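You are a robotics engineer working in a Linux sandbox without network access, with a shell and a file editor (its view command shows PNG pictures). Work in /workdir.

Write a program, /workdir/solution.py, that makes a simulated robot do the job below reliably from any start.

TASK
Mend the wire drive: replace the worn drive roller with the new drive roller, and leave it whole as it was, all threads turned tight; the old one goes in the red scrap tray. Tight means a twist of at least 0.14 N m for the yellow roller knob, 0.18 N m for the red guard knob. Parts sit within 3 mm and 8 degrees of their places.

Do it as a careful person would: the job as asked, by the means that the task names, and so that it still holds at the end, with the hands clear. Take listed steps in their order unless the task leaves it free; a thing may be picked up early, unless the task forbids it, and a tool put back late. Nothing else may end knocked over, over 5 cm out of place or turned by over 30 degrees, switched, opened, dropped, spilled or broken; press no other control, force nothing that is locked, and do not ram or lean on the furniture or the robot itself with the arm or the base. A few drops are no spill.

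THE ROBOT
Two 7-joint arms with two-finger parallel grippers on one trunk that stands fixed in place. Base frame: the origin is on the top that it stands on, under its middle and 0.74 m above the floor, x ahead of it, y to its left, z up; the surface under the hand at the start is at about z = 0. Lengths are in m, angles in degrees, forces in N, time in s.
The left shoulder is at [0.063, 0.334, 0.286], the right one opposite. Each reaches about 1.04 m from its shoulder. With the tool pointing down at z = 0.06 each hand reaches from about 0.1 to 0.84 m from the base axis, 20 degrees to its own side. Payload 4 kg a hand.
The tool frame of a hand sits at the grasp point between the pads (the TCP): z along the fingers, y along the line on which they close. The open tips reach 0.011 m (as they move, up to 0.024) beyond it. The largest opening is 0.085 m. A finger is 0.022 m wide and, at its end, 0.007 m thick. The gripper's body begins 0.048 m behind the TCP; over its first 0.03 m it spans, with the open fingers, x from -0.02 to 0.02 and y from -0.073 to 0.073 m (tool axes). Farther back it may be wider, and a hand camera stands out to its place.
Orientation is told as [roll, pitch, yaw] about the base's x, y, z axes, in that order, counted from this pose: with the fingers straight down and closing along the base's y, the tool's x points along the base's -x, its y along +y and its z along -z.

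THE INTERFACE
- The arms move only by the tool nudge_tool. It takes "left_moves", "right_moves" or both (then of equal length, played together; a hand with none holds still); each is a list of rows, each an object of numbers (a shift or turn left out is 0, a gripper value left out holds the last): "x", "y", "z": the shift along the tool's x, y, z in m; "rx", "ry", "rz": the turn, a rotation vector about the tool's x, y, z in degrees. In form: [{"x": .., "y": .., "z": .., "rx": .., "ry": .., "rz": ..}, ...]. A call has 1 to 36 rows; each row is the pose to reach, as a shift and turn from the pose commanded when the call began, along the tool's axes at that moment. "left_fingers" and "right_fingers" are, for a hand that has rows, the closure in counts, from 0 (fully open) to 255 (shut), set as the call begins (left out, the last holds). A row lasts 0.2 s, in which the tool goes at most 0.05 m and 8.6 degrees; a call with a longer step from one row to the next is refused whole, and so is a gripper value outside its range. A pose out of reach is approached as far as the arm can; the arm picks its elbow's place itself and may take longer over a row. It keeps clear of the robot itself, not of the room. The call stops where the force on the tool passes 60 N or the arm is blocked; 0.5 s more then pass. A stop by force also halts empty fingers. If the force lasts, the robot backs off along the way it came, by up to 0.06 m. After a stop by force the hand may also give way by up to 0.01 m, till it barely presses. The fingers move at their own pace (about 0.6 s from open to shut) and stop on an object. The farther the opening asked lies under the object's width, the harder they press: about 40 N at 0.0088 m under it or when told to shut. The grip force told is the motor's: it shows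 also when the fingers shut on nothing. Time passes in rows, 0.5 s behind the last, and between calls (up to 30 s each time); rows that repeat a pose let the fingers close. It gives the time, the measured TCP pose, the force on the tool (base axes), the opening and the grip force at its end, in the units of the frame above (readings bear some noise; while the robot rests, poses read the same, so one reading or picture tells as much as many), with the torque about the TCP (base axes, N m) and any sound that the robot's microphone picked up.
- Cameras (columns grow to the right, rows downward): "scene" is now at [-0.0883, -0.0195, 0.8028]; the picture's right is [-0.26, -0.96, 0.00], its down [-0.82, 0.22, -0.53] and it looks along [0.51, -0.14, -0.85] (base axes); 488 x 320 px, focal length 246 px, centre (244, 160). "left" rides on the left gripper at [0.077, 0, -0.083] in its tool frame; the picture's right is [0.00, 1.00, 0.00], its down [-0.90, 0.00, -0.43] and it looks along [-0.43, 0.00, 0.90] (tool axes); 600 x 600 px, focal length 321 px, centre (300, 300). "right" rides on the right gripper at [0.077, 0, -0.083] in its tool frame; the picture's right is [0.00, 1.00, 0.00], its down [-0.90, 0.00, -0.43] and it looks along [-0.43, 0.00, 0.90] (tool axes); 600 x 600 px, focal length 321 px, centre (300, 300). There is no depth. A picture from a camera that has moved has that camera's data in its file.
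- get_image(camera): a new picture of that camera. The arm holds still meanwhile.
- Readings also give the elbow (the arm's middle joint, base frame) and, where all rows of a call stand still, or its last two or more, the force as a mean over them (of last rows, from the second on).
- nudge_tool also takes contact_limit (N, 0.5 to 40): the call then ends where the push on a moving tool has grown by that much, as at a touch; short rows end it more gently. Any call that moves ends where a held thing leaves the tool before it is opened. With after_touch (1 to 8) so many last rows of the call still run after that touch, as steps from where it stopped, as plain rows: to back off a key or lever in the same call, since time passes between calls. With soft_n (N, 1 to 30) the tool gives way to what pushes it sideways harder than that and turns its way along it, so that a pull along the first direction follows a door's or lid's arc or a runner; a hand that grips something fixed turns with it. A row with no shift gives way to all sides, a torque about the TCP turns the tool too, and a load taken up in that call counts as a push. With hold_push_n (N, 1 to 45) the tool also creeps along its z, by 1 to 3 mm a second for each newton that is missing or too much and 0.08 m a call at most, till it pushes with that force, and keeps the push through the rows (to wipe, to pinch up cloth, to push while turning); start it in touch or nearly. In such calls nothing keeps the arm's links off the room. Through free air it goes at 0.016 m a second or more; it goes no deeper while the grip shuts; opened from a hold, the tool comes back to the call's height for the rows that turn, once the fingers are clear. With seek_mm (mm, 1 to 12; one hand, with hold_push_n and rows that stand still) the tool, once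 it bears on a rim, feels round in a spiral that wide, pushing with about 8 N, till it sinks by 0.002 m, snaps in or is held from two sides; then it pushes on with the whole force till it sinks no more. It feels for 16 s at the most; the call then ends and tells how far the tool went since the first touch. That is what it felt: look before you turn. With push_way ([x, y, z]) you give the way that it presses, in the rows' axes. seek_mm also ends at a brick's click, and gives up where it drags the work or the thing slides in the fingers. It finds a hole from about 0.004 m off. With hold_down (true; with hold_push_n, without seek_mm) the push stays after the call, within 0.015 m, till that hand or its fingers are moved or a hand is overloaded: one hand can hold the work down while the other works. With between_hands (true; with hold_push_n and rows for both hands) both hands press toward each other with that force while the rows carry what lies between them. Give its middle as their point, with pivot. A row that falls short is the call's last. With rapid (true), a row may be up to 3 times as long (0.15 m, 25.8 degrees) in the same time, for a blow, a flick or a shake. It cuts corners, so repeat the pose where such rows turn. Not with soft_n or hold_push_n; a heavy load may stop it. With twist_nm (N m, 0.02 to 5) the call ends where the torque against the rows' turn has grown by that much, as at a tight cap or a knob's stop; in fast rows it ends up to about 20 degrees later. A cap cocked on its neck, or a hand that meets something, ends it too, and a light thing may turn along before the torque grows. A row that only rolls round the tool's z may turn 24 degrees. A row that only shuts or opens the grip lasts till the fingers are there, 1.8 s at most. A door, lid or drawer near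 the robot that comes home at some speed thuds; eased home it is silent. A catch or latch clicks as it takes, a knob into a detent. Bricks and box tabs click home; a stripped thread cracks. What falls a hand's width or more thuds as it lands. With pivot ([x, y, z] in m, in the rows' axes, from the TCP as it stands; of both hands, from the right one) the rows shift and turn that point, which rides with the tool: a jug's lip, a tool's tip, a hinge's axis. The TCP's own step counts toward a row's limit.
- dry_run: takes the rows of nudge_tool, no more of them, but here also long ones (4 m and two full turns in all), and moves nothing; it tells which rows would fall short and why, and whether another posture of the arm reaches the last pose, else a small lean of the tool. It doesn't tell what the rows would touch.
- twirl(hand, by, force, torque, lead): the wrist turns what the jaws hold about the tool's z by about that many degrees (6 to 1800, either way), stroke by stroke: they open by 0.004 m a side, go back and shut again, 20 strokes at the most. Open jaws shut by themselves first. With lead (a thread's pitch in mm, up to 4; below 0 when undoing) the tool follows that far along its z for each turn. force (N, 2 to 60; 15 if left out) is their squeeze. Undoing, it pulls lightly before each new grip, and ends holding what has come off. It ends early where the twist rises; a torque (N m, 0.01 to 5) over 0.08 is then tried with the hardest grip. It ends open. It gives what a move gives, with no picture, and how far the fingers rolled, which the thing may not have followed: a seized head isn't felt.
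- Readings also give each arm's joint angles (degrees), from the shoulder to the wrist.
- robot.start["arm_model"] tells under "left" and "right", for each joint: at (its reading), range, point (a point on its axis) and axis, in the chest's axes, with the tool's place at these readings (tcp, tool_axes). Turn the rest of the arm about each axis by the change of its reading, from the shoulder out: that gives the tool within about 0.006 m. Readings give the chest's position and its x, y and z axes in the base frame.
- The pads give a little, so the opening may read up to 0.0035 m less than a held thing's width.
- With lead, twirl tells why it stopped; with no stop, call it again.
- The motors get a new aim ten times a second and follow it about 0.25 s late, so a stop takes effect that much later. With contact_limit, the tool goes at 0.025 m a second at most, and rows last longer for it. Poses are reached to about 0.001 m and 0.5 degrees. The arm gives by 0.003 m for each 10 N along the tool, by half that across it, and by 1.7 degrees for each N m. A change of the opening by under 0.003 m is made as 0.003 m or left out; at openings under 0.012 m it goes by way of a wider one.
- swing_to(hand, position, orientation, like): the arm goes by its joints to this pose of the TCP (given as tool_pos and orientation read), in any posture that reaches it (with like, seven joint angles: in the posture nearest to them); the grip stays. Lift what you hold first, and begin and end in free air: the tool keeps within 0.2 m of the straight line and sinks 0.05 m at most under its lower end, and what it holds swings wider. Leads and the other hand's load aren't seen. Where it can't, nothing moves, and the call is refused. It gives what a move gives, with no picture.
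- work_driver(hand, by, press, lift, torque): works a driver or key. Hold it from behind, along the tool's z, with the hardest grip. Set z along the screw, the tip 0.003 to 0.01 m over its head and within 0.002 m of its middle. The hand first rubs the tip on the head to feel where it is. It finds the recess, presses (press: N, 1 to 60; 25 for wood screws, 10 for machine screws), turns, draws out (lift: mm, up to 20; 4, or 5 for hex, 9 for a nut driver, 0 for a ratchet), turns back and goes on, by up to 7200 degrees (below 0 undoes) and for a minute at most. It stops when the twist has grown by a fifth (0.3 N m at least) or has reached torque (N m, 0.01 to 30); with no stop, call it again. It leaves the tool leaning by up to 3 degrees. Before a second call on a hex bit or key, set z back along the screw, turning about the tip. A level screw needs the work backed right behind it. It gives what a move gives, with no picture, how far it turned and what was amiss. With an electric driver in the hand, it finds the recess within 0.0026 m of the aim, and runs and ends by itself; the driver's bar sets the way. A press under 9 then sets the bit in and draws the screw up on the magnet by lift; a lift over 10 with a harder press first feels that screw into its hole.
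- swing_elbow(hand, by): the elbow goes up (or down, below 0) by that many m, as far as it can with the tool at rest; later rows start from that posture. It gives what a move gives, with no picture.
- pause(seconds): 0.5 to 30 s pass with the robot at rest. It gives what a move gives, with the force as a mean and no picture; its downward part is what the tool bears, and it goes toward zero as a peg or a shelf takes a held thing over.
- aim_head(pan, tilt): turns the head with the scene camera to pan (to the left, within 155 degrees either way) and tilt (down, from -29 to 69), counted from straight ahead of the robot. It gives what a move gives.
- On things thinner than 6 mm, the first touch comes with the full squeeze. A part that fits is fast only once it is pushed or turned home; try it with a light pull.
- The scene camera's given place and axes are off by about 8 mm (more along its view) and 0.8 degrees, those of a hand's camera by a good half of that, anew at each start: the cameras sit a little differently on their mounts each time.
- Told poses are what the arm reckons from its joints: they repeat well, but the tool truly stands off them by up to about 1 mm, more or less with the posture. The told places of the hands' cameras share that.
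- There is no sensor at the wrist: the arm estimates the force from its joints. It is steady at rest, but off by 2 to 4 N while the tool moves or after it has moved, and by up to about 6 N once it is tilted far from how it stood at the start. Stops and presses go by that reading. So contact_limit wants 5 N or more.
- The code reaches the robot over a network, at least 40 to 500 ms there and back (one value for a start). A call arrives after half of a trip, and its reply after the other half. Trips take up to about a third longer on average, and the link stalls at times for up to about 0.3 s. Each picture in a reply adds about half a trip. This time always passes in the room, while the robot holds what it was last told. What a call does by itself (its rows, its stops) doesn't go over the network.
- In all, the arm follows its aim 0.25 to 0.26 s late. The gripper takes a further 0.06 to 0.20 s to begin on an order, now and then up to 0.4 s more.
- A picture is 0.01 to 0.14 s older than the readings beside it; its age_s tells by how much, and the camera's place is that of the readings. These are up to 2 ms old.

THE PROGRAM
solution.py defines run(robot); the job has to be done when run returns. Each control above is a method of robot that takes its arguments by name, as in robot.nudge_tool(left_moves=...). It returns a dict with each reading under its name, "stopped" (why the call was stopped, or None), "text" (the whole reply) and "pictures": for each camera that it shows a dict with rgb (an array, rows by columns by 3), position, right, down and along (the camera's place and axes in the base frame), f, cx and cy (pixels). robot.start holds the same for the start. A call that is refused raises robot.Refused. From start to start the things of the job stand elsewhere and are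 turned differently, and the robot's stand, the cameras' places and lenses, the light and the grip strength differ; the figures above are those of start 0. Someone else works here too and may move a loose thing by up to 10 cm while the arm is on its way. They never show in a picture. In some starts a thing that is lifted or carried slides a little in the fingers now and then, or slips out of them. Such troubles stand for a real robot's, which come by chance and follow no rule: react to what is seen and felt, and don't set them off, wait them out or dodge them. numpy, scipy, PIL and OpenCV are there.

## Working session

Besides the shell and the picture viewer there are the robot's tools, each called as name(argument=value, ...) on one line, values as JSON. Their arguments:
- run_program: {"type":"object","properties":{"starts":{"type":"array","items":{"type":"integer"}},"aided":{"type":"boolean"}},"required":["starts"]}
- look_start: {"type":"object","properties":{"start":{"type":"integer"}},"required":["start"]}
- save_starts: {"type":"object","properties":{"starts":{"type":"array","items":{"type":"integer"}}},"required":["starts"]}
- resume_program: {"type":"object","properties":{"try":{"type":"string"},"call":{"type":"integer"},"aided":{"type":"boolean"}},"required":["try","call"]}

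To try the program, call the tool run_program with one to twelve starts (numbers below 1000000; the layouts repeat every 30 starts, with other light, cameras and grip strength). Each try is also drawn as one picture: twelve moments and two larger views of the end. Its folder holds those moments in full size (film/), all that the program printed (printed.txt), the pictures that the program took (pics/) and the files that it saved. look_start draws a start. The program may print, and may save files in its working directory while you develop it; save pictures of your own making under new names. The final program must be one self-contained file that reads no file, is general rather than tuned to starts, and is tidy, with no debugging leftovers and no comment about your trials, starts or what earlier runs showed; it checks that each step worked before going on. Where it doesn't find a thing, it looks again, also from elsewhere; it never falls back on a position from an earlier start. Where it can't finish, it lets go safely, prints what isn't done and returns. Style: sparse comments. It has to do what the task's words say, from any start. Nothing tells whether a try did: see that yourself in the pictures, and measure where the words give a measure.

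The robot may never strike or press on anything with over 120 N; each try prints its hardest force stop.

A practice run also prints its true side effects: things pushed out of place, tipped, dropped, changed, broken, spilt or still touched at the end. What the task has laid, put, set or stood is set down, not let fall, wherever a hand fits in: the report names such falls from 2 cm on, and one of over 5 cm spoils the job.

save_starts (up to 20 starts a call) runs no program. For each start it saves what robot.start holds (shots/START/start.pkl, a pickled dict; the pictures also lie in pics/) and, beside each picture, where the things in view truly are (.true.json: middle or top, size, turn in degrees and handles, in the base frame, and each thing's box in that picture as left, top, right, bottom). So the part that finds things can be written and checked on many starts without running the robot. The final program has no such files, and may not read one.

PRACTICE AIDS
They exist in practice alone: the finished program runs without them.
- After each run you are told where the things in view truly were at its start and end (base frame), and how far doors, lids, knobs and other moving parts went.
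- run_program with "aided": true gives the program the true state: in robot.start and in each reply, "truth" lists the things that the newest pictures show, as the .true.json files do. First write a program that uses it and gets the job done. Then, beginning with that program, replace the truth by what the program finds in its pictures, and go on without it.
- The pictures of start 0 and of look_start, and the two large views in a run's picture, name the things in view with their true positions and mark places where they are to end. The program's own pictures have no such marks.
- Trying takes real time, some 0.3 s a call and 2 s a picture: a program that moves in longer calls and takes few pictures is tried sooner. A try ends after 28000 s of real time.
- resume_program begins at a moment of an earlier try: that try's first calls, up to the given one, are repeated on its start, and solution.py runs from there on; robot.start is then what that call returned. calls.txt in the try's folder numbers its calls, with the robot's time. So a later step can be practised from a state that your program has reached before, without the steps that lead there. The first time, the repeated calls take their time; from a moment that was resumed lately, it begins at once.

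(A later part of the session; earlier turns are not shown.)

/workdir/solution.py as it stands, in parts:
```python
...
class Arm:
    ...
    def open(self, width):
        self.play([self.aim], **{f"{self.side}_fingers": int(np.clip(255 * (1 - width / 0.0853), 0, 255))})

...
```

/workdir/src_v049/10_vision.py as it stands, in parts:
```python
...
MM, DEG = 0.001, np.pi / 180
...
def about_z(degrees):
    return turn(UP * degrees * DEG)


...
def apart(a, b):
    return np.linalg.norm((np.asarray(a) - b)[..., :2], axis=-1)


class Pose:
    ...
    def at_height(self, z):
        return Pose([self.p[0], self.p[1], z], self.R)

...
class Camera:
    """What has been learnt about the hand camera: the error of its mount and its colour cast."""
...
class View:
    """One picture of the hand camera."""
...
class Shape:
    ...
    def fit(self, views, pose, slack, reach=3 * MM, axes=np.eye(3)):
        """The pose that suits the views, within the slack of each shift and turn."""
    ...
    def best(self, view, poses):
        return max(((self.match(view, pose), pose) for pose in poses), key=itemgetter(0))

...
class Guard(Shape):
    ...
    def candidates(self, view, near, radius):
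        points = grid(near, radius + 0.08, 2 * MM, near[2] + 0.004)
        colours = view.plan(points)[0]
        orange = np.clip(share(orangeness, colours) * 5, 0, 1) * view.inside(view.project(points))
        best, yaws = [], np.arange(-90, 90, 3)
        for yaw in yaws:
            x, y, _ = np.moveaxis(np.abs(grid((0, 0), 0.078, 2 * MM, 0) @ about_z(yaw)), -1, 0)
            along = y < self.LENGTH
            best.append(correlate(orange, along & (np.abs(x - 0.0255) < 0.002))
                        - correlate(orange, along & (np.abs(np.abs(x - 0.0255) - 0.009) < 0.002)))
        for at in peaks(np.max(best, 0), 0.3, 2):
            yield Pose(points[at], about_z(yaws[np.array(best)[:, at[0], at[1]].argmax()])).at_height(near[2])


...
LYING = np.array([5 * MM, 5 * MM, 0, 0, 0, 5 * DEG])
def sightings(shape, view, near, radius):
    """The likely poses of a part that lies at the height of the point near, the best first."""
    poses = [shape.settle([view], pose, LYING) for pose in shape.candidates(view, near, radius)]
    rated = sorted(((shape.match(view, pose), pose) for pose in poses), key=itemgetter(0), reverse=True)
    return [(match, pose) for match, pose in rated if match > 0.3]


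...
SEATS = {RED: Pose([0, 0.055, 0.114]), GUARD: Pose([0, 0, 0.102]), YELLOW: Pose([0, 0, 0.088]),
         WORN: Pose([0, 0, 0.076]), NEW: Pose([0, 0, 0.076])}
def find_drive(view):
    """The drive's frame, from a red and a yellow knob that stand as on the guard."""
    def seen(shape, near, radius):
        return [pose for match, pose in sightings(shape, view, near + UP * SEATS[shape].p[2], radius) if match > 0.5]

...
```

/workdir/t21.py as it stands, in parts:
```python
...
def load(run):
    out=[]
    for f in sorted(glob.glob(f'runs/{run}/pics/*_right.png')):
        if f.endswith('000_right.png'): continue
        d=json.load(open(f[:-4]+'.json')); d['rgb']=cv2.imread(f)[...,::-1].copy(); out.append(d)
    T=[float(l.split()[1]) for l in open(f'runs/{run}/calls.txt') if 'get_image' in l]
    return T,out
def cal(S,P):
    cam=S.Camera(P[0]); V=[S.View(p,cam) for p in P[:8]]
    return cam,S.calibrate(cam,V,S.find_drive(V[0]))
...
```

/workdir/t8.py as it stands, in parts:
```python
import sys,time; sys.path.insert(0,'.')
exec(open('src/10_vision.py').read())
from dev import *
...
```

```bash
cd /workdir && python - <<'EOF'
p='src/10_vision.py'; s=open(p).read()
a='''            yield Pose(points[at], about_z(yaws[np.array(best)[:, at[0], at[1]].argmax()])).at_height(near[2])
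'''
b='''            rough = Pose(points[at], about_z(yaws[np.array(best)[:, at[0], at[1]].argmax()])).at_height(near[2])
            on_rails = self.fit([view], rough, LYING)
            yield self.best(view, (on_rails @ Pose([0, y * MM, 0]) for y in sorted(range(-10, 11), key=abs)))[1]
'''
assert s.count(a)==1; open(p,'w').write(s.replace(a,b))
EOF
python build.py final && cp solution.py cand.py && cp final_v050.py solution.py && cat > t23.py <<'EOF'
import sys,collections,pickle
from t21 import *
import cand as N
def shapes(M): return dict(red=M.RED,yellow=M.YELLOW,guard=M.GUARD,worn=M.WORN,new=M.NEW)
rng=np.random.default_rng(0); rows=[]
for run in sys.argv[2:]:
    T,P=load(run)
    try: cam,drive=cal(S,P); drive.p
    except Exception as e: print(run,'nocal'); continue
    for i,p in enumerate(P[10:],10):
        d,a=np.array(p['down']),np.array(p['along']); x,z=-.9*d-.43*a,-.43*d+.9*a
        tcp=np.array(p['position'])-.077*x+.083*z
        if not(.058<tcp[2]<.078 or .158<tcp[2]<.172) or S.apart(tcp,drive.p)<.075: continue
        v=S.View(p,cam); base=tcp*[1,1,0]
        for name in ('red','yellow','new','guard'):
            sh=shapes(S)[name]; s=S.sightings(sh,v,base,.02)
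            if not s or s[0][0]<.5 or S.apart(s[0][1].p,base)>.015: continue
            nears=[s[0][1].p+np.r_[rng.uniform(-1,1,2)*1e-3,0] for _ in range(4)]
            def score(M):
                out=[]
                for n in nears:
                    q=M.sightings(shapes(M)[name],v,n,.02); out.append(float(q[0][0]) if q else 0)
                return out
            old=score(S); rows.append((run,i,name,round(tcp[2],2),old,score(N) if name=='guard' else old))
pickle.dump(rows,open(sys.argv[1],'wb'))
EOF
R=$(ls -d runs/047_* runs/049_* runs/050_* | sed 's#runs/##'); A=$(echo "$R" | awk 'NR%2'); B=$(echo "$R" | awk '!(NR%2)')
export OMP_NUM_THREADS=1 OPENBLAS_NUM_THREADS=1
python t23.py /tmp/a.pkl $A & python t23.py /tmp/b.pkl $B; wait
cat > t24.py <<'EOF'
import pickle,numpy as np
rows=pickle.load(open('/tmp/a.pkl','rb'))+pickle.load(open('/tmp/b.pkl','rb'))
for name,need in (('red',.8),('yellow',.8),('new',.67),('guard',.67)):
    r=[x for x in rows if x[2]==name]
    for k,l in ((4,'old'),(5,'new'))[:1+(name=='guard')]:
        m=np.array([x[k] for x in r]); print(name,l,m.shape,'below',int((m<=need).sum()),'lowest',np.sort(m.ravel())[:6].round(2))
    print('  ',[(x[0][-3:],x[1],float(x[3]),round(min(x[5]),2),round(max(x[5]),2)) for x in r if min(x[5])<need+.06][:12])
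EOF
python t24.py
```

```text
1304 lines
047_start211 nocal
049_start224 nocal
red old (133, 4) below 0 lowest [0.9  0.9  0.9  0.9  0.93 0.93]
   []
yellow old (139, 4) below 0 lowest [0.91 0.91 0.91 0.91 0.92 0.92]
   []
new old (111, 4) below 0 lowest [0.77 0.77 0.77 0.77 0.78 0.78]
   []
guard old (145, 4) below 11 lowest [0.55 0.59 0.6  0.61 0.62 0.62]
guard new (145, 4) below 0 lowest [0.78 0.78 0.78 0.78 0.79 0.79]
   []
```

```bash
cd /workdir && export OMP_NUM_THREADS=1 && cat > t25.py <<'EOF'
import glob
from t21 import *
import cand as N
low=[]
for d in sorted(glob.glob('runs/047_*')+glob.glob('runs/049_*')+glob.glob('runs/050_*')+glob.glob('runs/040_*')):
    f=[f for f in sorted(glob.glob(d+'/pics/*_right.png')) if not f.endswith('000_right.png')][0]
    p=json.load(open(f[:-4]+'.json')); p['rgb']=cv2.imread(f)[...,::-1].copy()
    got=[M.find_drive(M.View(p,M.Camera(p))) is not None for M in (S,N)]
    if not all(got):
        v=N.View(p,N.Camera(p)); near=v.eye.p*[1,1,0]
        print(d[5:],got,[[(round(float(m),2),np.round(q.p[:2]*1e3).tolist()) for m,q in N.sightings(s,v,np.array([.32,-.12,0])+N.UP*N.SEATS[s].p[2],.1)][:2] for s in (N.RED,N.YELLOW,N.GUARD)])
EOF
python t25.py; for r in 047_start211 049_start224; do grep -E "pic|mount" runs/$r/log.txt | head -11 | awk '{printf "%s:%s ",$1,$2}'; echo; done
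```

```text
040_start184 [False, True] [[(0.97, [372.0, -68.0])], [(0.95, [373.0, -120.0])], [(0.59, [371.0, -123.0]), (0.43, [422.0, -123.0])]]
040_start196 [False, False] [[(0.54, [274.0, -105.0])], [(0.61, [275.0, -164.0])], [(0.48, [275.0, -160.0]), (0.37, [327.0, -160.0])]]
047_start211 [False, True] [[(0.62, [378.0, -103.0])], [(0.65, [380.0, -158.0])], [(0.52, [379.0, -157.0]), (0.39, [430.0, -160.0])]]
049_start224 [False, False] [[(0.58, [274.0, -115.0])], [(0.65, [275.0, -173.0])], [(0.45, [275.0, -170.0])]]
26.5:pic 29.3:pic 33.2:pic 35.9:pic 37.3:pic 38.7:pic 42.1:pic 43.5:pic 45.7:pic 47.9:pic 47.9:mount 
26.7:pic 30.2:pic 34.6:pic 38.0:pic 40.0:pic 42.0:pic 46.1:pic 48.1:pic 50.9:pic 53.7:pic 53.7:mount 
```

```bash
cd /workdir && export OMP_NUM_THREADS=1 && cat > t26.py <<'EOF'
import glob,re,sys,types
from t21 import *
src=open('cand.py').read(); assert src.count('radius) if match > 0.5]')==1
M={}
for th in (.5,.4,.3):
    M[th]=types.ModuleType('m'); exec(src.replace('radius) if match > 0.5]',f'radius) if match > {th}]'),M[th].__dict__)
res={th:[0,0,0] for th in M}
dirs=sorted(glob.glob('runs/047_*')+glob.glob('runs/049_*')+glob.glob('runs/050_*')+glob.glob('runs/040_*'))[int(sys.argv[1])::2]
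for d in dirs:
    F=[f for f in sorted(glob.glob(d+'/pics/*_right.png')) if not f.endswith('000_right.png')]
    P=[(i,f,json.load(open(f[:-4]+'.json'))) for i,f in enumerate(F)]
    P=[x for x in P if x[2]['position'][2]>.39]; cam=None
    for i,f,p in P:
        p['rgb']=cv2.imread(f)[...,::-1].copy(); cam=cam or S.Camera(p)
        for th,m in M.items():
            q=m.find_drive(m.View(p,cam))
            real=q and abs((q.p[0]-.275+.025)%.05-.025)<.02 and .25<q.p[0]<.4 and -.19<q.p[1]<-.09 and abs(q.yaw)<12
            if q and not real: res[th][2]+=1; print('false',th,d,i,q.p)
            elif i<12: res[th][0 if q else 1]+=1
print(res)
EOF
python t26.py 0 & python t26.py 1; wait
```

```text
{0.5: [65, 10, 0], 0.4: [71, 4, 0], 0.3: [71, 4, 0]}
{0.5: [65, 13, 0], 0.4: [71, 7, 0], 0.3: [72, 6, 0]}
```

```bash
cd /workdir && sed -i 's/radius) if match > 0.5\]/radius) if match > 0.4]/' src/10_vision.py && python build.py final && diff final_v050.py solution.py; awk 'length>120' solution.py | wc -l; cp solution.py final_v051.py; cp -r src src_v051; md5sum solution.py
```

```text
1304 lines
329c329,331
<             yield Pose(points[at], about_z(yaws[np.array(best)[:, at[0], at[1]].argmax()])).at_height(near[2])
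---
>             rough = Pose(points[at], about_z(yaws[np.array(best)[:, at[0], at[1]].argmax()])).at_height(near[2])
>             on_rails = self.fit([view], rough, LYING)
>             yield self.best(view, (on_rails @ Pose([0, y * MM, 0]) for y in sorted(range(-10, 11), key=abs)))[1]
436c438
<         return [pose for match, pose in sightings(shape, view, near + UP * SEATS[shape].p[2], radius) if match > 0.5]
---
>         return [pose for match, pose in sightings(shape, view, near + UP * SEATS[shape].p[2], radius) if match > 0.4]
0
ea6c29b0cc9b990dde88919f3a6c8536  solution.py
```

run_program(starts=[246,247,248,249,250,251,252,253,254,255,256,257])

```text
start 246: the program ran to its end; ended at 1375 s after 467 calls; force stops 0; side effects: none; picture: runs/051_start246/film.png
truly, at the start (base frame, m): new drive roller middle [0.111, 0.005, 0.006], turned -56.0 degrees; clear roller guard middle [0.325, -0.165, 0.108], turned -90.0 degrees; yellow roller knob middle [0.325, -0.165, 0.097], turned -90.0 degrees; red guard knob middle [0.325, -0.11, 0.122], turned -90.0 degrees; worn drive roller middle [0.325, -0.165, 0.082], turned -90.0 degrees; red scrap tray top [0.3, -0.39, 0.004], turned -90.0 degrees; drive leaflet middle [0.53, -0.126, 0.133], turned -79.0 degrees; red scrap tray middle [0.3, -0.39, 0.015], turned -90.0 degrees; mains rocker middle [0.395, 0.155, 0.017], turned -110.0 degrees; blue pointer knob middle [0.317, 0.155, 0.011], turned -130.0 degrees
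truly, at the end (base frame, m): new drive roller middle [0.325, -0.165, 0.082], turned 0.0 degrees; clear roller guard middle [0.325, -0.166, 0.108], turned -91.0 degrees; yellow roller knob middle [0.325, -0.165, 0.097], turned 89.0 degrees; red guard knob middle [0.325, -0.11, 0.123], turned 50.0 degrees; worn drive roller middle [0.313, -0.39, 0.01], turned -90.0 degrees; red scrap tray top [0.3, -0.39, 0.004], turned -90.0 degrees; drive leaflet middle [0.53, -0.126, 0.133], turned -79.0 degrees; panel leaflet middle [0.579, 0.415, 0.133], turned -90.0 degrees; blue pointer knob middle [0.317, 0.155, 0.011], turned -130.0 degrees; mains rocker middle [0.395, 0.155, 0.017], turned -110.0 degrees; red cable socket middle [0.24, 0.155, 0.017], turned -90.0 degrees; red scrap tray middle [0.3, -0.39, 0.015], turned -90.0 degrees; green lamp lens middle [0.325, 0.23, 0.019], turned -90.0 degrees; panel fuse middle [0.28, 0.23, 0.023], turned 180.0 degrees; yellow lamp lens middle [0.37, 0.23, 0.019], turned -90.0 degrees
The yellow knob took a twist of 0.50 N m.
The red knob took a twist of 0.32 N m.
Done: the new roller is fitted, both knobs are tight and the worn roller is in the tray.

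start 247: the program ran to its end; ended at 1342 s after 462 calls; force stops 0; side effects: none; picture: runs/051_start247/film.png
truly, at the start (base frame, m): new drive roller middle [0.292, -0.094, 0.006], turned -164.0 degrees; clear roller guard middle [0.375, -0.165, 0.108], turned -90.0 degrees; yellow roller knob middle [0.375, -0.165, 0.097], turned -90.0 degrees; red guard knob middle [0.375, -0.11, 0.122], turned -90.0 degrees; worn drive roller middle [0.375, -0.165, 0.082], turned -90.0 degrees; red scrap tray top [0.35, -0.39, 0.004], turned -90.0 degrees; red scrap tray middle [0.35, -0.39, 0.015], turned -90.0 degrees; drive leaflet middle [0.597, -0.201, 0.133], turned -95.0 degrees; mains rocker middle [0.445, 0.155, 0.017], turned -110.0 degrees; blue pointer knob middle [0.367, 0.155, 0.011], turned -130.0 degrees; red cable socket middle [0.29, 0.155, 0.017], turned -90.0 degrees; yellow lamp lens middle [0.42, 0.23, 0.019], turned -90.0 degrees
truly, at the end (base frame, m): new drive roller middle [0.375, -0.165, 0.082], turned -179.0 degrees; clear roller guard middle [0.375, -0.165, 0.108], turned -90.0 degrees; yellow roller knob middle [0.375, -0.165, 0.097], turned -105.0 degrees; red guard knob middle [0.375, -0.11, 0.123], turned 33.0 degrees; worn drive roller middle [0.361, -0.391, 0.01], turned -84.0 degrees; red scrap tray top [0.35, -0.39, 0.004], turned -90.0 degrees; drive leaflet middle [0.597, -0.201, 0.133], turned -95.0 degrees; blue pointer knob middle [0.367, 0.155, 0.011], turned -130.0 degrees; mains rocker middle [0.445, 0.155, 0.017], turned -110.0 degrees; red cable socket middle [0.29, 0.155, 0.017], turned -90.0 degrees; red scrap tray middle [0.35, -0.39, 0.015], turned -90.0 degrees; panel leaflet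 middle [0.629, 0.415, 0.133], turned -90.0 degrees; green lamp lens middle [0.375, 0.23, 0.019], turned -90.0 degrees; panel fuse middle [0.33, 0.23, 0.023], turned 180.0 degrees; yellow lamp lens middle [0.42, 0.23, 0.019], turned -90.0 degrees
The yellow knob took a twist of 0.47 N m.
The red knob took a twist of 0.44 N m.
Done: the new roller is fitted, both knobs are tight and the worn roller is in the tray.

start 248: the program ran to its end; ended at 1471 s after 467 calls; force stops 0; side effects: none; picture: runs/051_start248/film.png
truly, at the start (base frame, m): new drive roller middle [0.39, -0.049, 0.006], turned -178.0 degrees; clear roller guard middle [0.375, -0.165, 0.108], turned -90.0 degrees; yellow roller knob middle [0.375, -0.165, 0.097], turned -90.0 degrees; red guard knob middle [0.375, -0.11, 0.122], turned -90.0 degrees; worn drive roller middle [0.375, -0.165, 0.082], turned -90.0 degrees; red scrap tray top [0.35, -0.39, 0.004], turned -90.0 degrees; red scrap tray middle [0.35, -0.39, 0.015], turned -90.0 degrees; drive leaflet middle [0.628, -0.233, 0.133], turned -90.0 degrees; mains rocker middle [0.445, 0.155, 0.017], turned -110.0 degrees; blue pointer knob middle [0.367, 0.155, 0.011], turned -130.0 degrees; red cable socket middle [0.29, 0.155, 0.017], turned -90.0 degrees; yellow lamp lens middle [0.42, 0.23, 0.019], turned -90.0 degrees; green lamp lens middle [0.375, 0.23, 0.019], turned -90.0 degrees; panel fuse middle [0.33, 0.23, 0.023], turned 180.0 degrees
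truly, at the end (base frame, m): new drive roller middle [0.375, -0.165, 0.082], turned -89.0 degrees; clear roller guard middle [0.375, -0.165, 0.108], turned -90.0 degrees; yellow roller knob middle [0.375, -0.165, 0.097], turned 42.0 degrees; red guard knob middle [0.375, -0.11, 0.123], turned 45.0 degrees; worn drive roller middle [0.361, -0.388, 0.01], turned -90.0 degrees; red scrap tray top [0.35, -0.39, 0.004], turned -90.0 degrees; drive leaflet middle [0.628, -0.233, 0.133], turned -90.0 degrees; blue pointer knob middle [0.367, 0.155, 0.011], turned -130.0 degrees; mains rocker middle [0.445, 0.155, 0.017], turned -110.0 degrees; red cable socket middle [0.29, 0.155, 0.017], turned -90.0 degrees; red scrap tray middle [0.35, -0.39, 0.015], turned -90.0 degrees; panel leaflet middle [0.629, 0.415, 0.133], turned -90.0 degrees; green lamp lens middle [0.375, 0.23, 0.019], turned -90.0 degrees; panel fuse middle [0.33, 0.23, 0.023], turned 180.0 degrees; yellow lamp lens middle [0.42, 0.23, 0.019], turned -90.0 degrees
The yellow knob took a twist of 0.54 N m.
The red knob took a twist of 0.69 N m.
Done: the new roller is fitted, both knobs are tight and the worn roller is in the tray.

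start 249: the program ran to its end; ended at 1294 s after 500 calls; force stops 0; side effects: wd guard knob on the floor; picture: runs/051_start249/film.png
truly, at the start (base frame, m): new drive roller middle [0.127, 0.103, 0.006], turned -112.0 degrees; clear roller guard middle [0.325, -0.115, 0.108], turned -90.0 degrees; yellow roller knob middle [0.325, -0.115, 0.097], turned -90.0 degrees; red guard knob middle [0.325, -0.06, 0.122], turned -90.0 degrees; worn drive roller middle [0.325, -0.115, 0.082], turned -90.0 degrees; red scrap tray top [0.3, -0.34, 0.004], turned -90.0 degrees; drive leaflet middle [0.509, -0.077, 0.133], turned -90.0 degrees; red scrap tray middle [0.3, -0.34, 0.015], turned -90.0 degrees; mains rocker middle [0.395, 0.205, 0.017], turned -110.0 degrees
truly, at the end (base frame, m): new drive roller middle [0.127, 0.103, 0.006], turned -112.0 degrees; clear roller guard middle [0.325, -0.115, 0.108], turned -90.0 degrees; yellow roller knob middle [0.325, -0.115, 0.097], turned -90.0 degrees; worn drive roller middle [0.325, -0.115, 0.082], turned -90.0 degrees; red scrap tray top [0.3, -0.34, 0.004], turned -90.0 degrees; drive leaflet middle [0.509, -0.077, 0.133], turned -90.0 degrees; mains rocker middle [0.395, 0.205, 0.017], turned -110.0 degrees; blue pointer knob middle [0.317, 0.205, 0.011], turned -130.0 degrees; red cable socket middle [0.24, 0.205, 0.017], turned -90.0 degrees; panel leaflet middle [0.579, 0.465, 0.133], turned -90.0 degrees; yellow lamp lens middle [0.37, 0.28, 0.019], turned -90.0 degrees; green lamp lens middle [0.325, 0.28, 0.019], turned -90.0 degrees; panel fuse middle [0.28, 0.28, 0.023], turned 180.0 degrees; red scrap tray middle [0.3, -0.34, 0.015], turned -90.0 degrees
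Stopped: the red knob wasn't found. Not done: take off the red knob; take off the guard; take off the yellow knob; scrap the worn roller; fit the new roller; screw the yellow knob tight; fit the guard; screw the red knob tight.

start 250: the program ran to its end; ended at 1501 s after 471 calls; force stops 0; side effects: none; picture: runs/051_start250/film.png
truly, at the start (base frame, m): new drive roller middle [0.192, -0.15, 0.006], turned 137.0 degrees; clear roller guard middle [0.375, -0.165, 0.108], turned -90.0 degrees; yellow roller knob middle [0.375, -0.165, 0.097], turned -90.0 degrees; red guard knob middle [0.375, -0.11, 0.122], turned -90.0 degrees; worn drive roller middle [0.375, -0.165, 0.082], turned -90.0 degrees; red scrap tray top [0.35, -0.39, 0.004], turned -90.0 degrees; drive leaflet middle [0.584, -0.186, 0.133], turned -87.0 degrees; mains rocker middle [0.445, 0.155, 0.017], turned -110.0 degrees; blue pointer knob middle [0.367, 0.155, 0.011], turned -130.0 degrees; red scrap tray middle [0.35, -0.39, 0.015], turned -90.0 degrees; red cable socket middle [0.29, 0.155, 0.017], turned -90.0 degrees; yellow lamp lens middle [0.42, 0.23, 0.019], turned -90.0 degrees; green lamp lens middle [0.375, 0.23, 0.019], turned -90.0 degrees
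truly, at the end (base frame, m): new drive roller middle [0.375, -0.165, 0.082], turned 180.0 degrees; clear roller guard middle [0.375, -0.165, 0.108], turned -91.0 degrees; yellow roller knob middle [0.375, -0.165, 0.097], turned 41.0 degrees; red guard knob middle [0.375, -0.11, 0.123], turned 48.0 degrees; worn drive roller middle [0.361, -0.391, 0.01], turned -90.0 degrees; red scrap tray top [0.35, -0.39, 0.004], turned -90.0 degrees; drive leaflet middle [0.584, -0.186, 0.133], turned -87.0 degrees; blue pointer knob middle [0.367, 0.155, 0.011], turned -130.0 degrees; mains rocker middle [0.445, 0.155, 0.017], turned -110.0 degrees; red cable socket middle [0.29, 0.155, 0.017], turned -90.0 degrees; red scrap tray middle [0.35, -0.39, 0.015], turned -90.0 degrees; panel leaflet middle [0.629, 0.415, 0.133], turned -90.0 degrees; green lamp lens middle [0.375, 0.23, 0.019], turned -90.0 degrees; yellow lamp lens middle [0.42, 0.23, 0.019], turned -90.0 degrees
The yellow knob took a twist of 0.48 N m.
The red knob took a twist of 0.52 N m.
Done: the new roller is fitted, both knobs are tight and the worn roller is in the tray.

start 251: the program ran to its end; ended at 1461 s after 475 calls; force stops 0; side effects: none; picture: runs/051_start251/film.png
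truly, at the start (base frame, m): new drive roller middle [0.219, 0.025, 0.006], turned -111.0 degrees; clear roller guard middle [0.325, -0.115, 0.108], turned -90.0 degrees; yellow roller knob middle [0.325, -0.115, 0.097], turned -90.0 degrees; red guard knob middle [0.325, -0.06, 0.122], turned -90.0 degrees; worn drive roller middle [0.325, -0.115, 0.082], turned -90.0 degrees; red scrap tray top [0.3, -0.34, 0.004], turned -90.0 degrees; drive leaflet middle [0.548, -0.114, 0.133], turned -94.0 degrees; red scrap tray middle [0.3, -0.34, 0.015], turned -90.0 degrees; mains rocker middle [0.395, 0.205, 0.017], turned -110.0 degrees
truly, at the end (base frame, m): new drive roller middle [0.325, -0.115, 0.082], turned -89.0 degrees; clear roller guard middle [0.325, -0.115, 0.108], turned -91.0 degrees; yellow roller knob middle [0.325, -0.115, 0.097], turned 90.0 degrees; red guard knob middle [0.325, -0.06, 0.123], turned 24.0 degrees; worn drive roller middle [0.31, -0.34, 0.01], turned -90.0 degrees; red scrap tray top [0.3, -0.34, 0.004], turned -90.0 degrees; drive leaflet middle [0.548, -0.114, 0.133], turned -94.0 degrees; panel leaflet middle [0.579, 0.465, 0.133], turned -90.0 degrees; blue pointer knob middle [0.317, 0.205, 0.011], turned -130.0 degrees; mains rocker middle [0.395, 0.205, 0.017], turned -110.0 degrees; red cable socket middle [0.24, 0.205, 0.017], turned -90.0 degrees; red scrap tray middle [0.3, -0.34, 0.015], turned -90.0 degrees
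The yellow knob took a twist of 0.74 N m.
The red knob took a twist of 0.52 N m.
Done: the new roller is fitted, both knobs are tight and the worn roller is in the tray.

start 252: the program ran to its end; ended at 1319 s after 478 calls; force stops 0; side effects: none; picture: runs/051_start252/film.png
truly, at the start (base frame, m): new drive roller middle [0.389, -0.001, 0.006], turned 106.0 degrees; clear roller guard middle [0.375, -0.115, 0.108], turned -90.0 degrees; yellow roller knob middle [0.375, -0.115, 0.097], turned -90.0 degrees; red guard knob middle [0.375, -0.06, 0.122], turned -90.0 degrees; worn drive roller middle [0.375, -0.115, 0.082], turned -90.0 degrees; red scrap tray top [0.35, -0.34, 0.004], turned -90.0 degrees; red scrap tray middle [0.35, -0.34, 0.015], turned -90.0 degrees; drive leaflet middle [0.614, -0.204, 0.133], turned -91.0 degrees; mains rocker middle [0.445, 0.205, 0.017], turned -110.0 degrees; blue pointer knob middle [0.367, 0.205, 0.011], turned -130.0 degrees; red cable socket middle [0.29, 0.205, 0.017], turned -90.0 degrees
truly, at the end (base frame, m): new drive roller middle [0.375, -0.115, 0.082], turned -179.0 degrees; clear roller guard middle [0.375, -0.115, 0.108], turned -91.0 degrees; yellow roller knob middle [0.375, -0.115, 0.097], turned 56.0 degrees; red guard knob middle [0.375, -0.06, 0.123], turned -16.0 degrees; worn drive roller middle [0.363, -0.339, 0.01], turned -90.0 degrees; red scrap tray top [0.35, -0.34, 0.004], turned -90.0 degrees; drive leaflet middle [0.614, -0.204, 0.133], turned -91.0 degrees; blue pointer knob middle [0.367, 0.205, 0.011], turned -130.0 degrees; mains rocker middle [0.445, 0.205, 0.017], turned -110.0 degrees; red cable socket middle [0.29, 0.205, 0.017],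 turned -90.0 degrees; red scrap tray middle [0.35, -0.34, 0.015], turned -90.0 degrees; panel leaflet middle [0.629, 0.465, 0.133], turned -90.0 degrees; green lamp lens middle [0.375, 0.28, 0.019], turned -90.0 degrees; panel fuse middle [0.33, 0.28, 0.023], turned 180.0 degrees; yellow lamp lens middle [0.42, 0.28, 0.019], turned -90.0 degrees
The yellow knob took a twist of 0.71 N m.
The red knob took a twist of 0.56 N m.
Done: the new roller is fitted, both knobs are tight and the worn roller is in the tray.

start 253: the program ran to its end; ended at 1346 s after 464 calls; force stops 0; side effects: none; picture: runs/051_start253/film.png
truly, at the start (base frame, m): new drive roller middle [0.35, 0.052, 0.006], turned 179.0 degrees; clear roller guard middle [0.325, -0.115, 0.108], turned -90.0 degrees; yellow roller knob middle [0.325, -0.115, 0.097], turned -90.0 degrees; red guard knob middle [0.325, -0.06, 0.122], turned -90.0 degrees; worn drive roller middle [0.325, -0.115, 0.082], turned -90.0 degrees; red scrap tray top [0.3, -0.34, 0.004], turned -90.0 degrees; drive leaflet middle [0.56, -0.144, 0.133], turned -90.0 degrees; mains rocker middle [0.395, 0.205, 0.017], turned -110.0 degrees; red scrap tray middle [0.3, -0.34, 0.015], turned -90.0 degrees; blue pointer knob middle [0.317, 0.205, 0.011], turned -130.0 degrees
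truly, at the end (base frame, m): new drive roller middle [0.325, -0.115, 0.082], turned -90.0 degrees; clear roller guard middle [0.325, -0.116, 0.108], turned -90.0 degrees; yellow roller knob middle [0.325, -0.115, 0.097], turned 165.0 degrees; red guard knob middle [0.325, -0.06, 0.123], turned 51.0 degrees; worn drive roller middle [0.312, -0.338, 0.01], turned -90.0 degrees; red scrap tray top [0.3, -0.34, 0.004], turned -90.0 degrees; drive leaflet middle [0.56, -0.144, 0.133], turned -90.0 degrees; panel leaflet middle [0.579, 0.465, 0.133], turned -90.0 degrees; blue pointer knob middle [0.317, 0.205, 0.011], turned -130.0 degrees; mains rocker middle [0.395, 0.205, 0.017], turned -110.0 degrees; red cable socket middle [0.24, 0.205, 0.017], turned -90.0 degrees; red scrap tray middle [0.3, -0.34, 0.015], turned -90.0 degrees
The yellow knob took a twist of 0.48 N m.
The red knob took a twist of 0.38 N m.
Done: the new roller is fitted, both knobs are tight and the worn roller is in the tray.

start 254: the program ran to its end; ended at 1367 s after 471 calls; force stops 0; side effects: none; picture: runs/051_start254/film.png
truly, at the start (base frame, m): new drive roller middle [0.304, 0.021, 0.006], turned 127.0 degrees; clear roller guard middle [0.275, -0.165, 0.108], turned -90.0 degrees; yellow roller knob middle [0.275, -0.165, 0.097], turned -90.0 degrees; red guard knob middle [0.275, -0.11, 0.122], turned -90.0 degrees; worn drive roller middle [0.275, -0.165, 0.082], turned -90.0 degrees; red scrap tray top [0.25, -0.39, 0.004], turned -90.0 degrees; drive leaflet middle [0.461, -0.247, 0.133], turned -88.0 degrees; red scrap tray middle [0.25, -0.39, 0.015], turned -90.0 degrees; mains rocker middle [0.345, 0.155, 0.017], turned -110.0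 degrees; blue pointer knob middle [0.267, 0.155, 0.011], turned -130.0 degrees
truly, at the end (base frame, m): new drive roller middle [0.275, -0.165, 0.082], turned -180.0 degrees; clear roller guard middle [0.275, -0.165, 0.108], turned -91.0 degrees; yellow roller knob middle [0.275, -0.165, 0.097], turned 73.0 degrees; red guard knob middle [0.275, -0.11, 0.123], turned 50.0 degrees; worn drive roller middle [0.262, -0.392, 0.01], turned -90.0 degrees; red scrap tray top [0.25, -0.39, 0.004], turned -90.0 degrees; drive leaflet middle [0.461, -0.247, 0.133], turned -88.0 degrees; panel leaflet middle [0.529, 0.415, 0.133], turned -90.0 degrees; blue pointer knob middle [0.267, 0.155, 0.011], turned -130.0 degrees; mains rocker middle [0.345, 0.155, 0.017], turned -110.0 degrees; red cable socket middle [0.19, 0.155, 0.017], turned -90.0 degrees; red scrap tray middle [0.25, -0.39, 0.015], turned -90.0 degrees; green lamp lens middle [0.275, 0.23, 0.019], turned -90.0 degrees; yellow lamp lens middle [0.32, 0.23, 0.019], turned -90.0 degrees
The yellow knob took a twist of 0.49 N m.
The red knob took a twist of 0.39 N m.
Done: the new roller is fitted, both knobs are tight and the worn roller is in the tray.

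start 255: the program ran to its end; ended at 1373 s after 495 calls; force stops 0; side effects: none; picture: runs/051_start255/film.png
truly, at the start (base frame, m): new drive roller middle [0.194, 0.028, 0.006], turned 100.0 degrees; clear roller guard middle [0.275, -0.115, 0.108], turned -90.0 degrees; yellow roller knob middle [0.275, -0.115, 0.097], turned -90.0 degrees; red guard knob middle [0.275, -0.06, 0.122], turned -90.0 degrees; worn drive roller middle [0.275, -0.115, 0.082], turned -90.0 degrees; red scrap tray top [0.25, -0.34, 0.004], turned -90.0 degrees; drive leaflet middle [0.497, -0.104, 0.133], turned -94.0 degrees; red scrap tray middle [0.25, -0.34, 0.015], turned -90.0 degrees; mains rocker middle [0.345, 0.205, 0.017], turned -110.0 degrees
truly, at the end (base frame, m): new drive roller middle [0.275, -0.115, 0.082], turned -180.0 degrees; clear roller guard middle [0.275, -0.115, 0.108], turned -90.0 degrees; yellow roller knob middle [0.275, -0.115, 0.097], turned -75.0 degrees; red guard knob middle [0.275, -0.06, 0.123], turned 37.0 degrees; worn drive roller middle [0.263, -0.34, 0.01], turned -90.0 degrees; red scrap tray top [0.25, -0.34, 0.004], turned -90.0 degrees; drive leaflet middle [0.497, -0.104, 0.133], turned -94.0 degrees; panel leaflet middle [0.529, 0.465, 0.133], turned -90.0 degrees; blue pointer knob middle [0.267, 0.205, 0.011], turned -130.0 degrees; mains rocker middle [0.345, 0.205, 0.017], turned -110.0 degrees; red cable socket middle [0.19, 0.205, 0.017], turned -90.0 degrees; red scrap tray middle [0.25, -0.34, 0.015], turned -90.0 degrees; yellow lamp lens middle [0.32, 0.28, 0.019], turned -90.0 degrees; green lamp lens middle [0.275, 0.28, 0.019], turned -90.0 degrees
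The yellow knob took a twist of 0.54 N m.
The red knob took a twist of 0.41 N m.
Done: the new roller is fitted, both knobs are tight and the worn roller is in the tray.

start 256: the program ran to its end; ended at 1528 s after 506 calls; force stops 0; side effects: none; picture: runs/051_start256/film.png
truly, at the start (base frame, m): new drive roller middle [0.188, -0.032, 0.006], turned -53.0 degrees; clear roller guard middle [0.275, -0.165, 0.108], turned -90.0 degrees; yellow roller knob middle [0.275, -0.165, 0.097], turned -90.0 degrees; red guard knob middle [0.275, -0.11, 0.122], turned -90.0 degrees; worn drive roller middle [0.275, -0.165, 0.082], turned -90.0 degrees; red scrap tray top [0.25, -0.39, 0.004], turned -90.0 degrees; drive leaflet middle [0.476, -0.167, 0.133], turned -95.0 degrees; red scrap tray middle [0.25, -0.39, 0.015], turned -90.0 degrees
truly, at the end (base frame, m): new drive roller middle [0.275, -0.165, 0.082], turned -1.0 degrees; clear roller guard middle [0.275, -0.165, 0.108], turned -90.0 degrees; yellow roller knob middle [0.275, -0.165, 0.097], turned 148.0 degrees; red guard knob middle [0.275, -0.11, 0.123], turned 49.0 degrees; worn drive roller middle [0.26, -0.391, 0.01], turned -101.0 degrees; red scrap tray top [0.25, -0.39, 0.004], turned -90.0 degrees; drive leaflet middle [0.476, -0.167, 0.133], turned -95.0 degrees; panel leaflet middle [0.529, 0.415, 0.133], turned -90.0 degrees; blue pointer knob middle [0.267, 0.155, 0.011], turned -130.0 degrees; mains rocker middle [0.345, 0.155, 0.017], turned -110.0 degrees; red cable socket middle [0.19, 0.155, 0.017], turned -90.0 degrees; red scrap tray middle [0.25, -0.39, 0.015], turned -90.0 degrees; green lamp lens middle [0.275, 0.23, 0.019], turned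 -90.0 degrees; panel fuse middle [0.23, 0.23, 0.023], turned 180.0 degrees; yellow lamp lens middle [0.32, 0.23, 0.019], turned -90.0 degrees
The yellow knob took a twist of 0.63 N m.
The red knob took a twist of 0.45 N m.
Done: the new roller is fitted, both knobs are tight and the worn roller is in the tray.

start 257: the program ran to its end; ended at 1452 s after 472 calls; force stops 0; side effects: none; picture: runs/051_start257/film.png
truly, at the start (base frame, m): new drive roller middle [0.135, -0.036, 0.006], turned 127.0 degrees; clear roller guard middle [0.275, -0.165, 0.108], turned -90.0 degrees; yellow roller knob middle [0.275, -0.165, 0.097], turned -90.0 degrees; red guard knob middle [0.275, -0.11, 0.122], turned -90.0 degrees; worn drive roller middle [0.275, -0.165, 0.082], turned -90.0 degrees; red scrap tray top [0.25, -0.39, 0.004], turned -90.0 degrees; drive leaflet middle [0.456, -0.235, 0.133], turned -89.0 degrees; mains rocker middle [0.345, 0.155, 0.017], turned -110.0 degrees; red scrap tray middle [0.25, -0.39, 0.015], turned -90.0 degrees; blue pointer knob middle [0.267, 0.155, 0.011], turned -130.0 degrees
truly, at the end (base frame, m): new drive roller middle [0.275, -0.165, 0.082], turned 180.0 degrees; clear roller guard middle [0.275, -0.165, 0.108], turned -90.0 degrees; yellow roller knob middle [0.275, -0.165, 0.097], turned 74.0 degrees; red guard knob middle [0.275, -0.11, 0.123], turned 52.0 degrees; worn drive roller middle [0.261, -0.389, 0.01], turned -90.0 degrees; red scrap tray top [0.25, -0.39, 0.004], turned -90.0 degrees; drive leaflet middle [0.456, -0.235, 0.133], turned -89.0 degrees; panel leaflet middle [0.529, 0.415, 0.133], turned -90.0 degrees; blue pointer knob middle [0.267, 0.155, 0.011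], turned -130.0 degrees; mains rocker middle [0.345, 0.155, 0.017], turned -110.0 degrees; red cable socket middle [0.19, 0.155, 0.017], turned -90.0 degrees; red scrap tray middle [0.25, -0.39, 0.015], turned -90.0 degrees; green lamp lens middle [0.275, 0.23, 0.019], turned -90.0 degrees; yellow lamp lens middle [0.32, 0.23, 0.019], turned -90.0 degrees
The yellow knob took a twist of 0.47 N m.
The red knob took a twist of 0.37 N m.
Done: the new roller is fitted, both knobs are tight and the worn roller is in the tray.
```

```bash
cd /workdir && md5sum solution.py final_v051.py runs/051_start257/solution.py; for s in 246 247 248 249 250 251 252 253 254 255 256 257; do echo -n "$s:$(grep -c get_image runs/051_start$s/calls.txt) "; done; echo; python - <<'EOF'
import glob,cv2,numpy as np,json
def pics(run):
    T=[float(l.split()[1]) for l in open(f'runs/{run}/calls.txt') if 'get_image' in l]
    F=[f for f in sorted(glob.glob(f'runs/{run}/pics/*_right.png')) if not f.endswith('000_right.png')]
    return T,F
rows=[]
for s in range(246,258):
    run=f'051_start{s}'; T,F=pics(run); hits=[]
    for i,f in enumerate(F):
        p=json.load(open(f[:-4]+'.json')); d,a=np.array(p['down']),np.array(p['along'])
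        tcp=np.array(p['position'])-.077*(-.9*d-.43*a)+.083*(-.43*d+.9*a)
        if i>9 and abs(tcp[2]-.21)<.004 and (not hits or i>hits[-1][1]+1): hits.append([i,i])
        elif hits and abs(tcp[2]-.21)<.004: hits[-1][1]=i
    print(s,[int(T[h[0]]) for h in hits][:6],end='; ')
    for h in hits[:1 if s==249 else 3]:
        ims=[]
        for i in range(h[0]-3,h[0]+4):
            im=cv2.resize(cv2.imread(F[i]),(170,170),interpolation=cv2.INTER_AREA); cv2.putText(im,f'{s} {T[i]:.0f}',(3,14),0,.5,(0,0,255),2); ims.append(im)
        rows.append(np.hstack(ims))
cv2.imwrite('view/s249.png',np.vstack(rows))
EOF
echo; awk '$2>268 && $2<305' runs/051_start249/calls.txt | awk '{printf "%s:%s ",$2,substr($4,1,5)}'
```

```text
ea6c29b0cc9b990dde88919f3a6c8536  solution.py
ea6c29b0cc9b990dde88919f3a6c8536  final_v051.py
ea6c29b0cc9b990dde88919f3a6c8536  runs/051_start257/solution.py
246:71 247:70 248:71 249:203 250:71 251:72 252:74 253:70 254:72 255:80 256:80 257:71 
246 [329]; 247 []; 248 []; 249 [313, 335, 400, 489, 532, 584]; 250 []; 251 []; 252 []; 253 []; 254 []; 255 [1027]; 256 [335, 390]; 257 []; 
268.1:get_i 273.1:nudge 274.6:nudge 286.3:twirl 287.3:nudge 287.6:get_i 289.1:nudge 289.3:dry_r 290.5:nudge 294.6:nudge 295.9:nudge 297.3:nudge 299.3:nudge 300.6:nudge 
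```

View /workdir/view/s249.png

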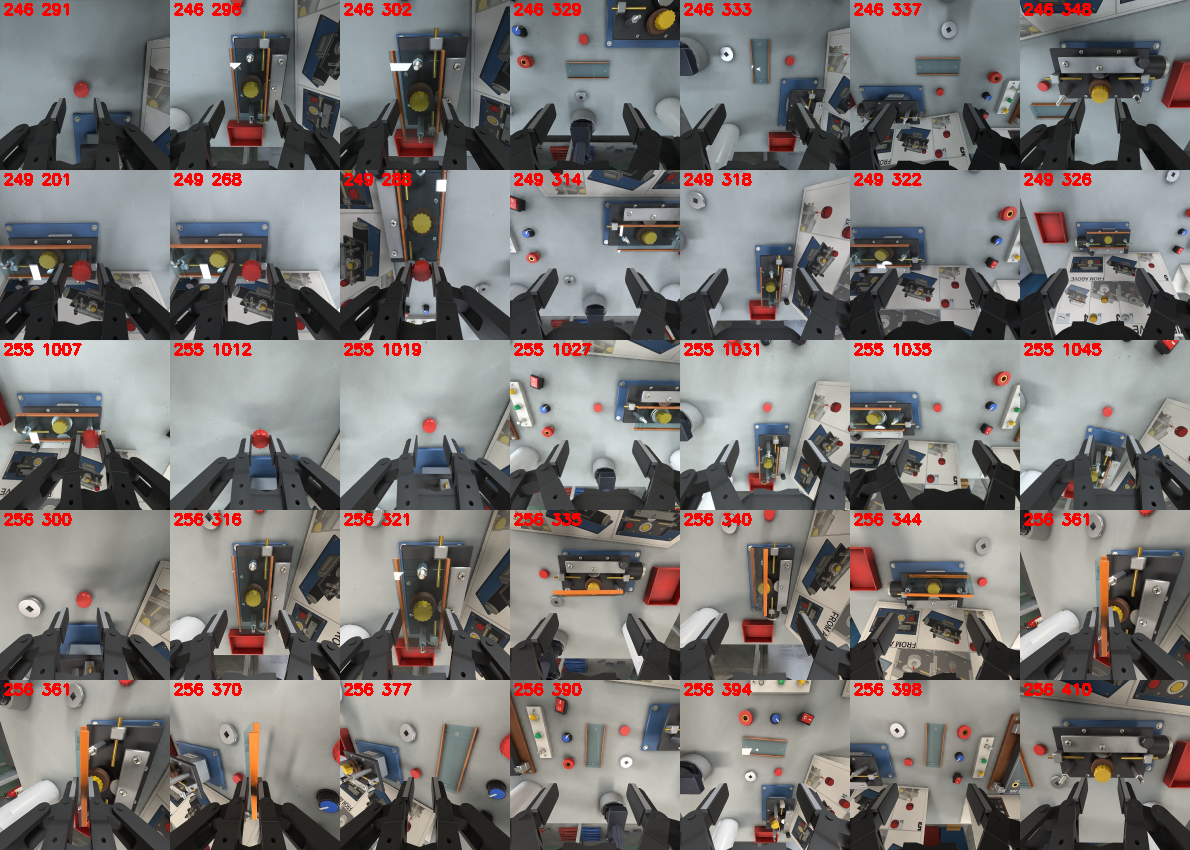

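```bash
cd /workdir && md5sum solution.py final_v051.py && python -c "import ast;ast.parse(open('solution.py').read());print('parses')" && wc -l solution.py && grep -nE "truth|open\(|pickle|np\.load|imread|imwrite" solution.py | head
```

```text
ea6c29b0cc9b990dde88919f3a6c8536  solution.py
ea6c29b0cc9b990dde88919f3a6c8536  final_v051.py
parses
1303 solution.py
604:    def open(self, width):
608:        self.open(0.0)
887:        self.arm.open(0.085)
938:            self.arm.open(width + 0.016)
974:        self.arm.open(opening)
1018:        self.arm.open(part.width + 0.012)
1035:        self.arm.open(0.04)
1072:        self.arm.open(part.pinch + 0.011)
1146:            left.open(0.085)
1240:        self.arm.open(0.04)
```

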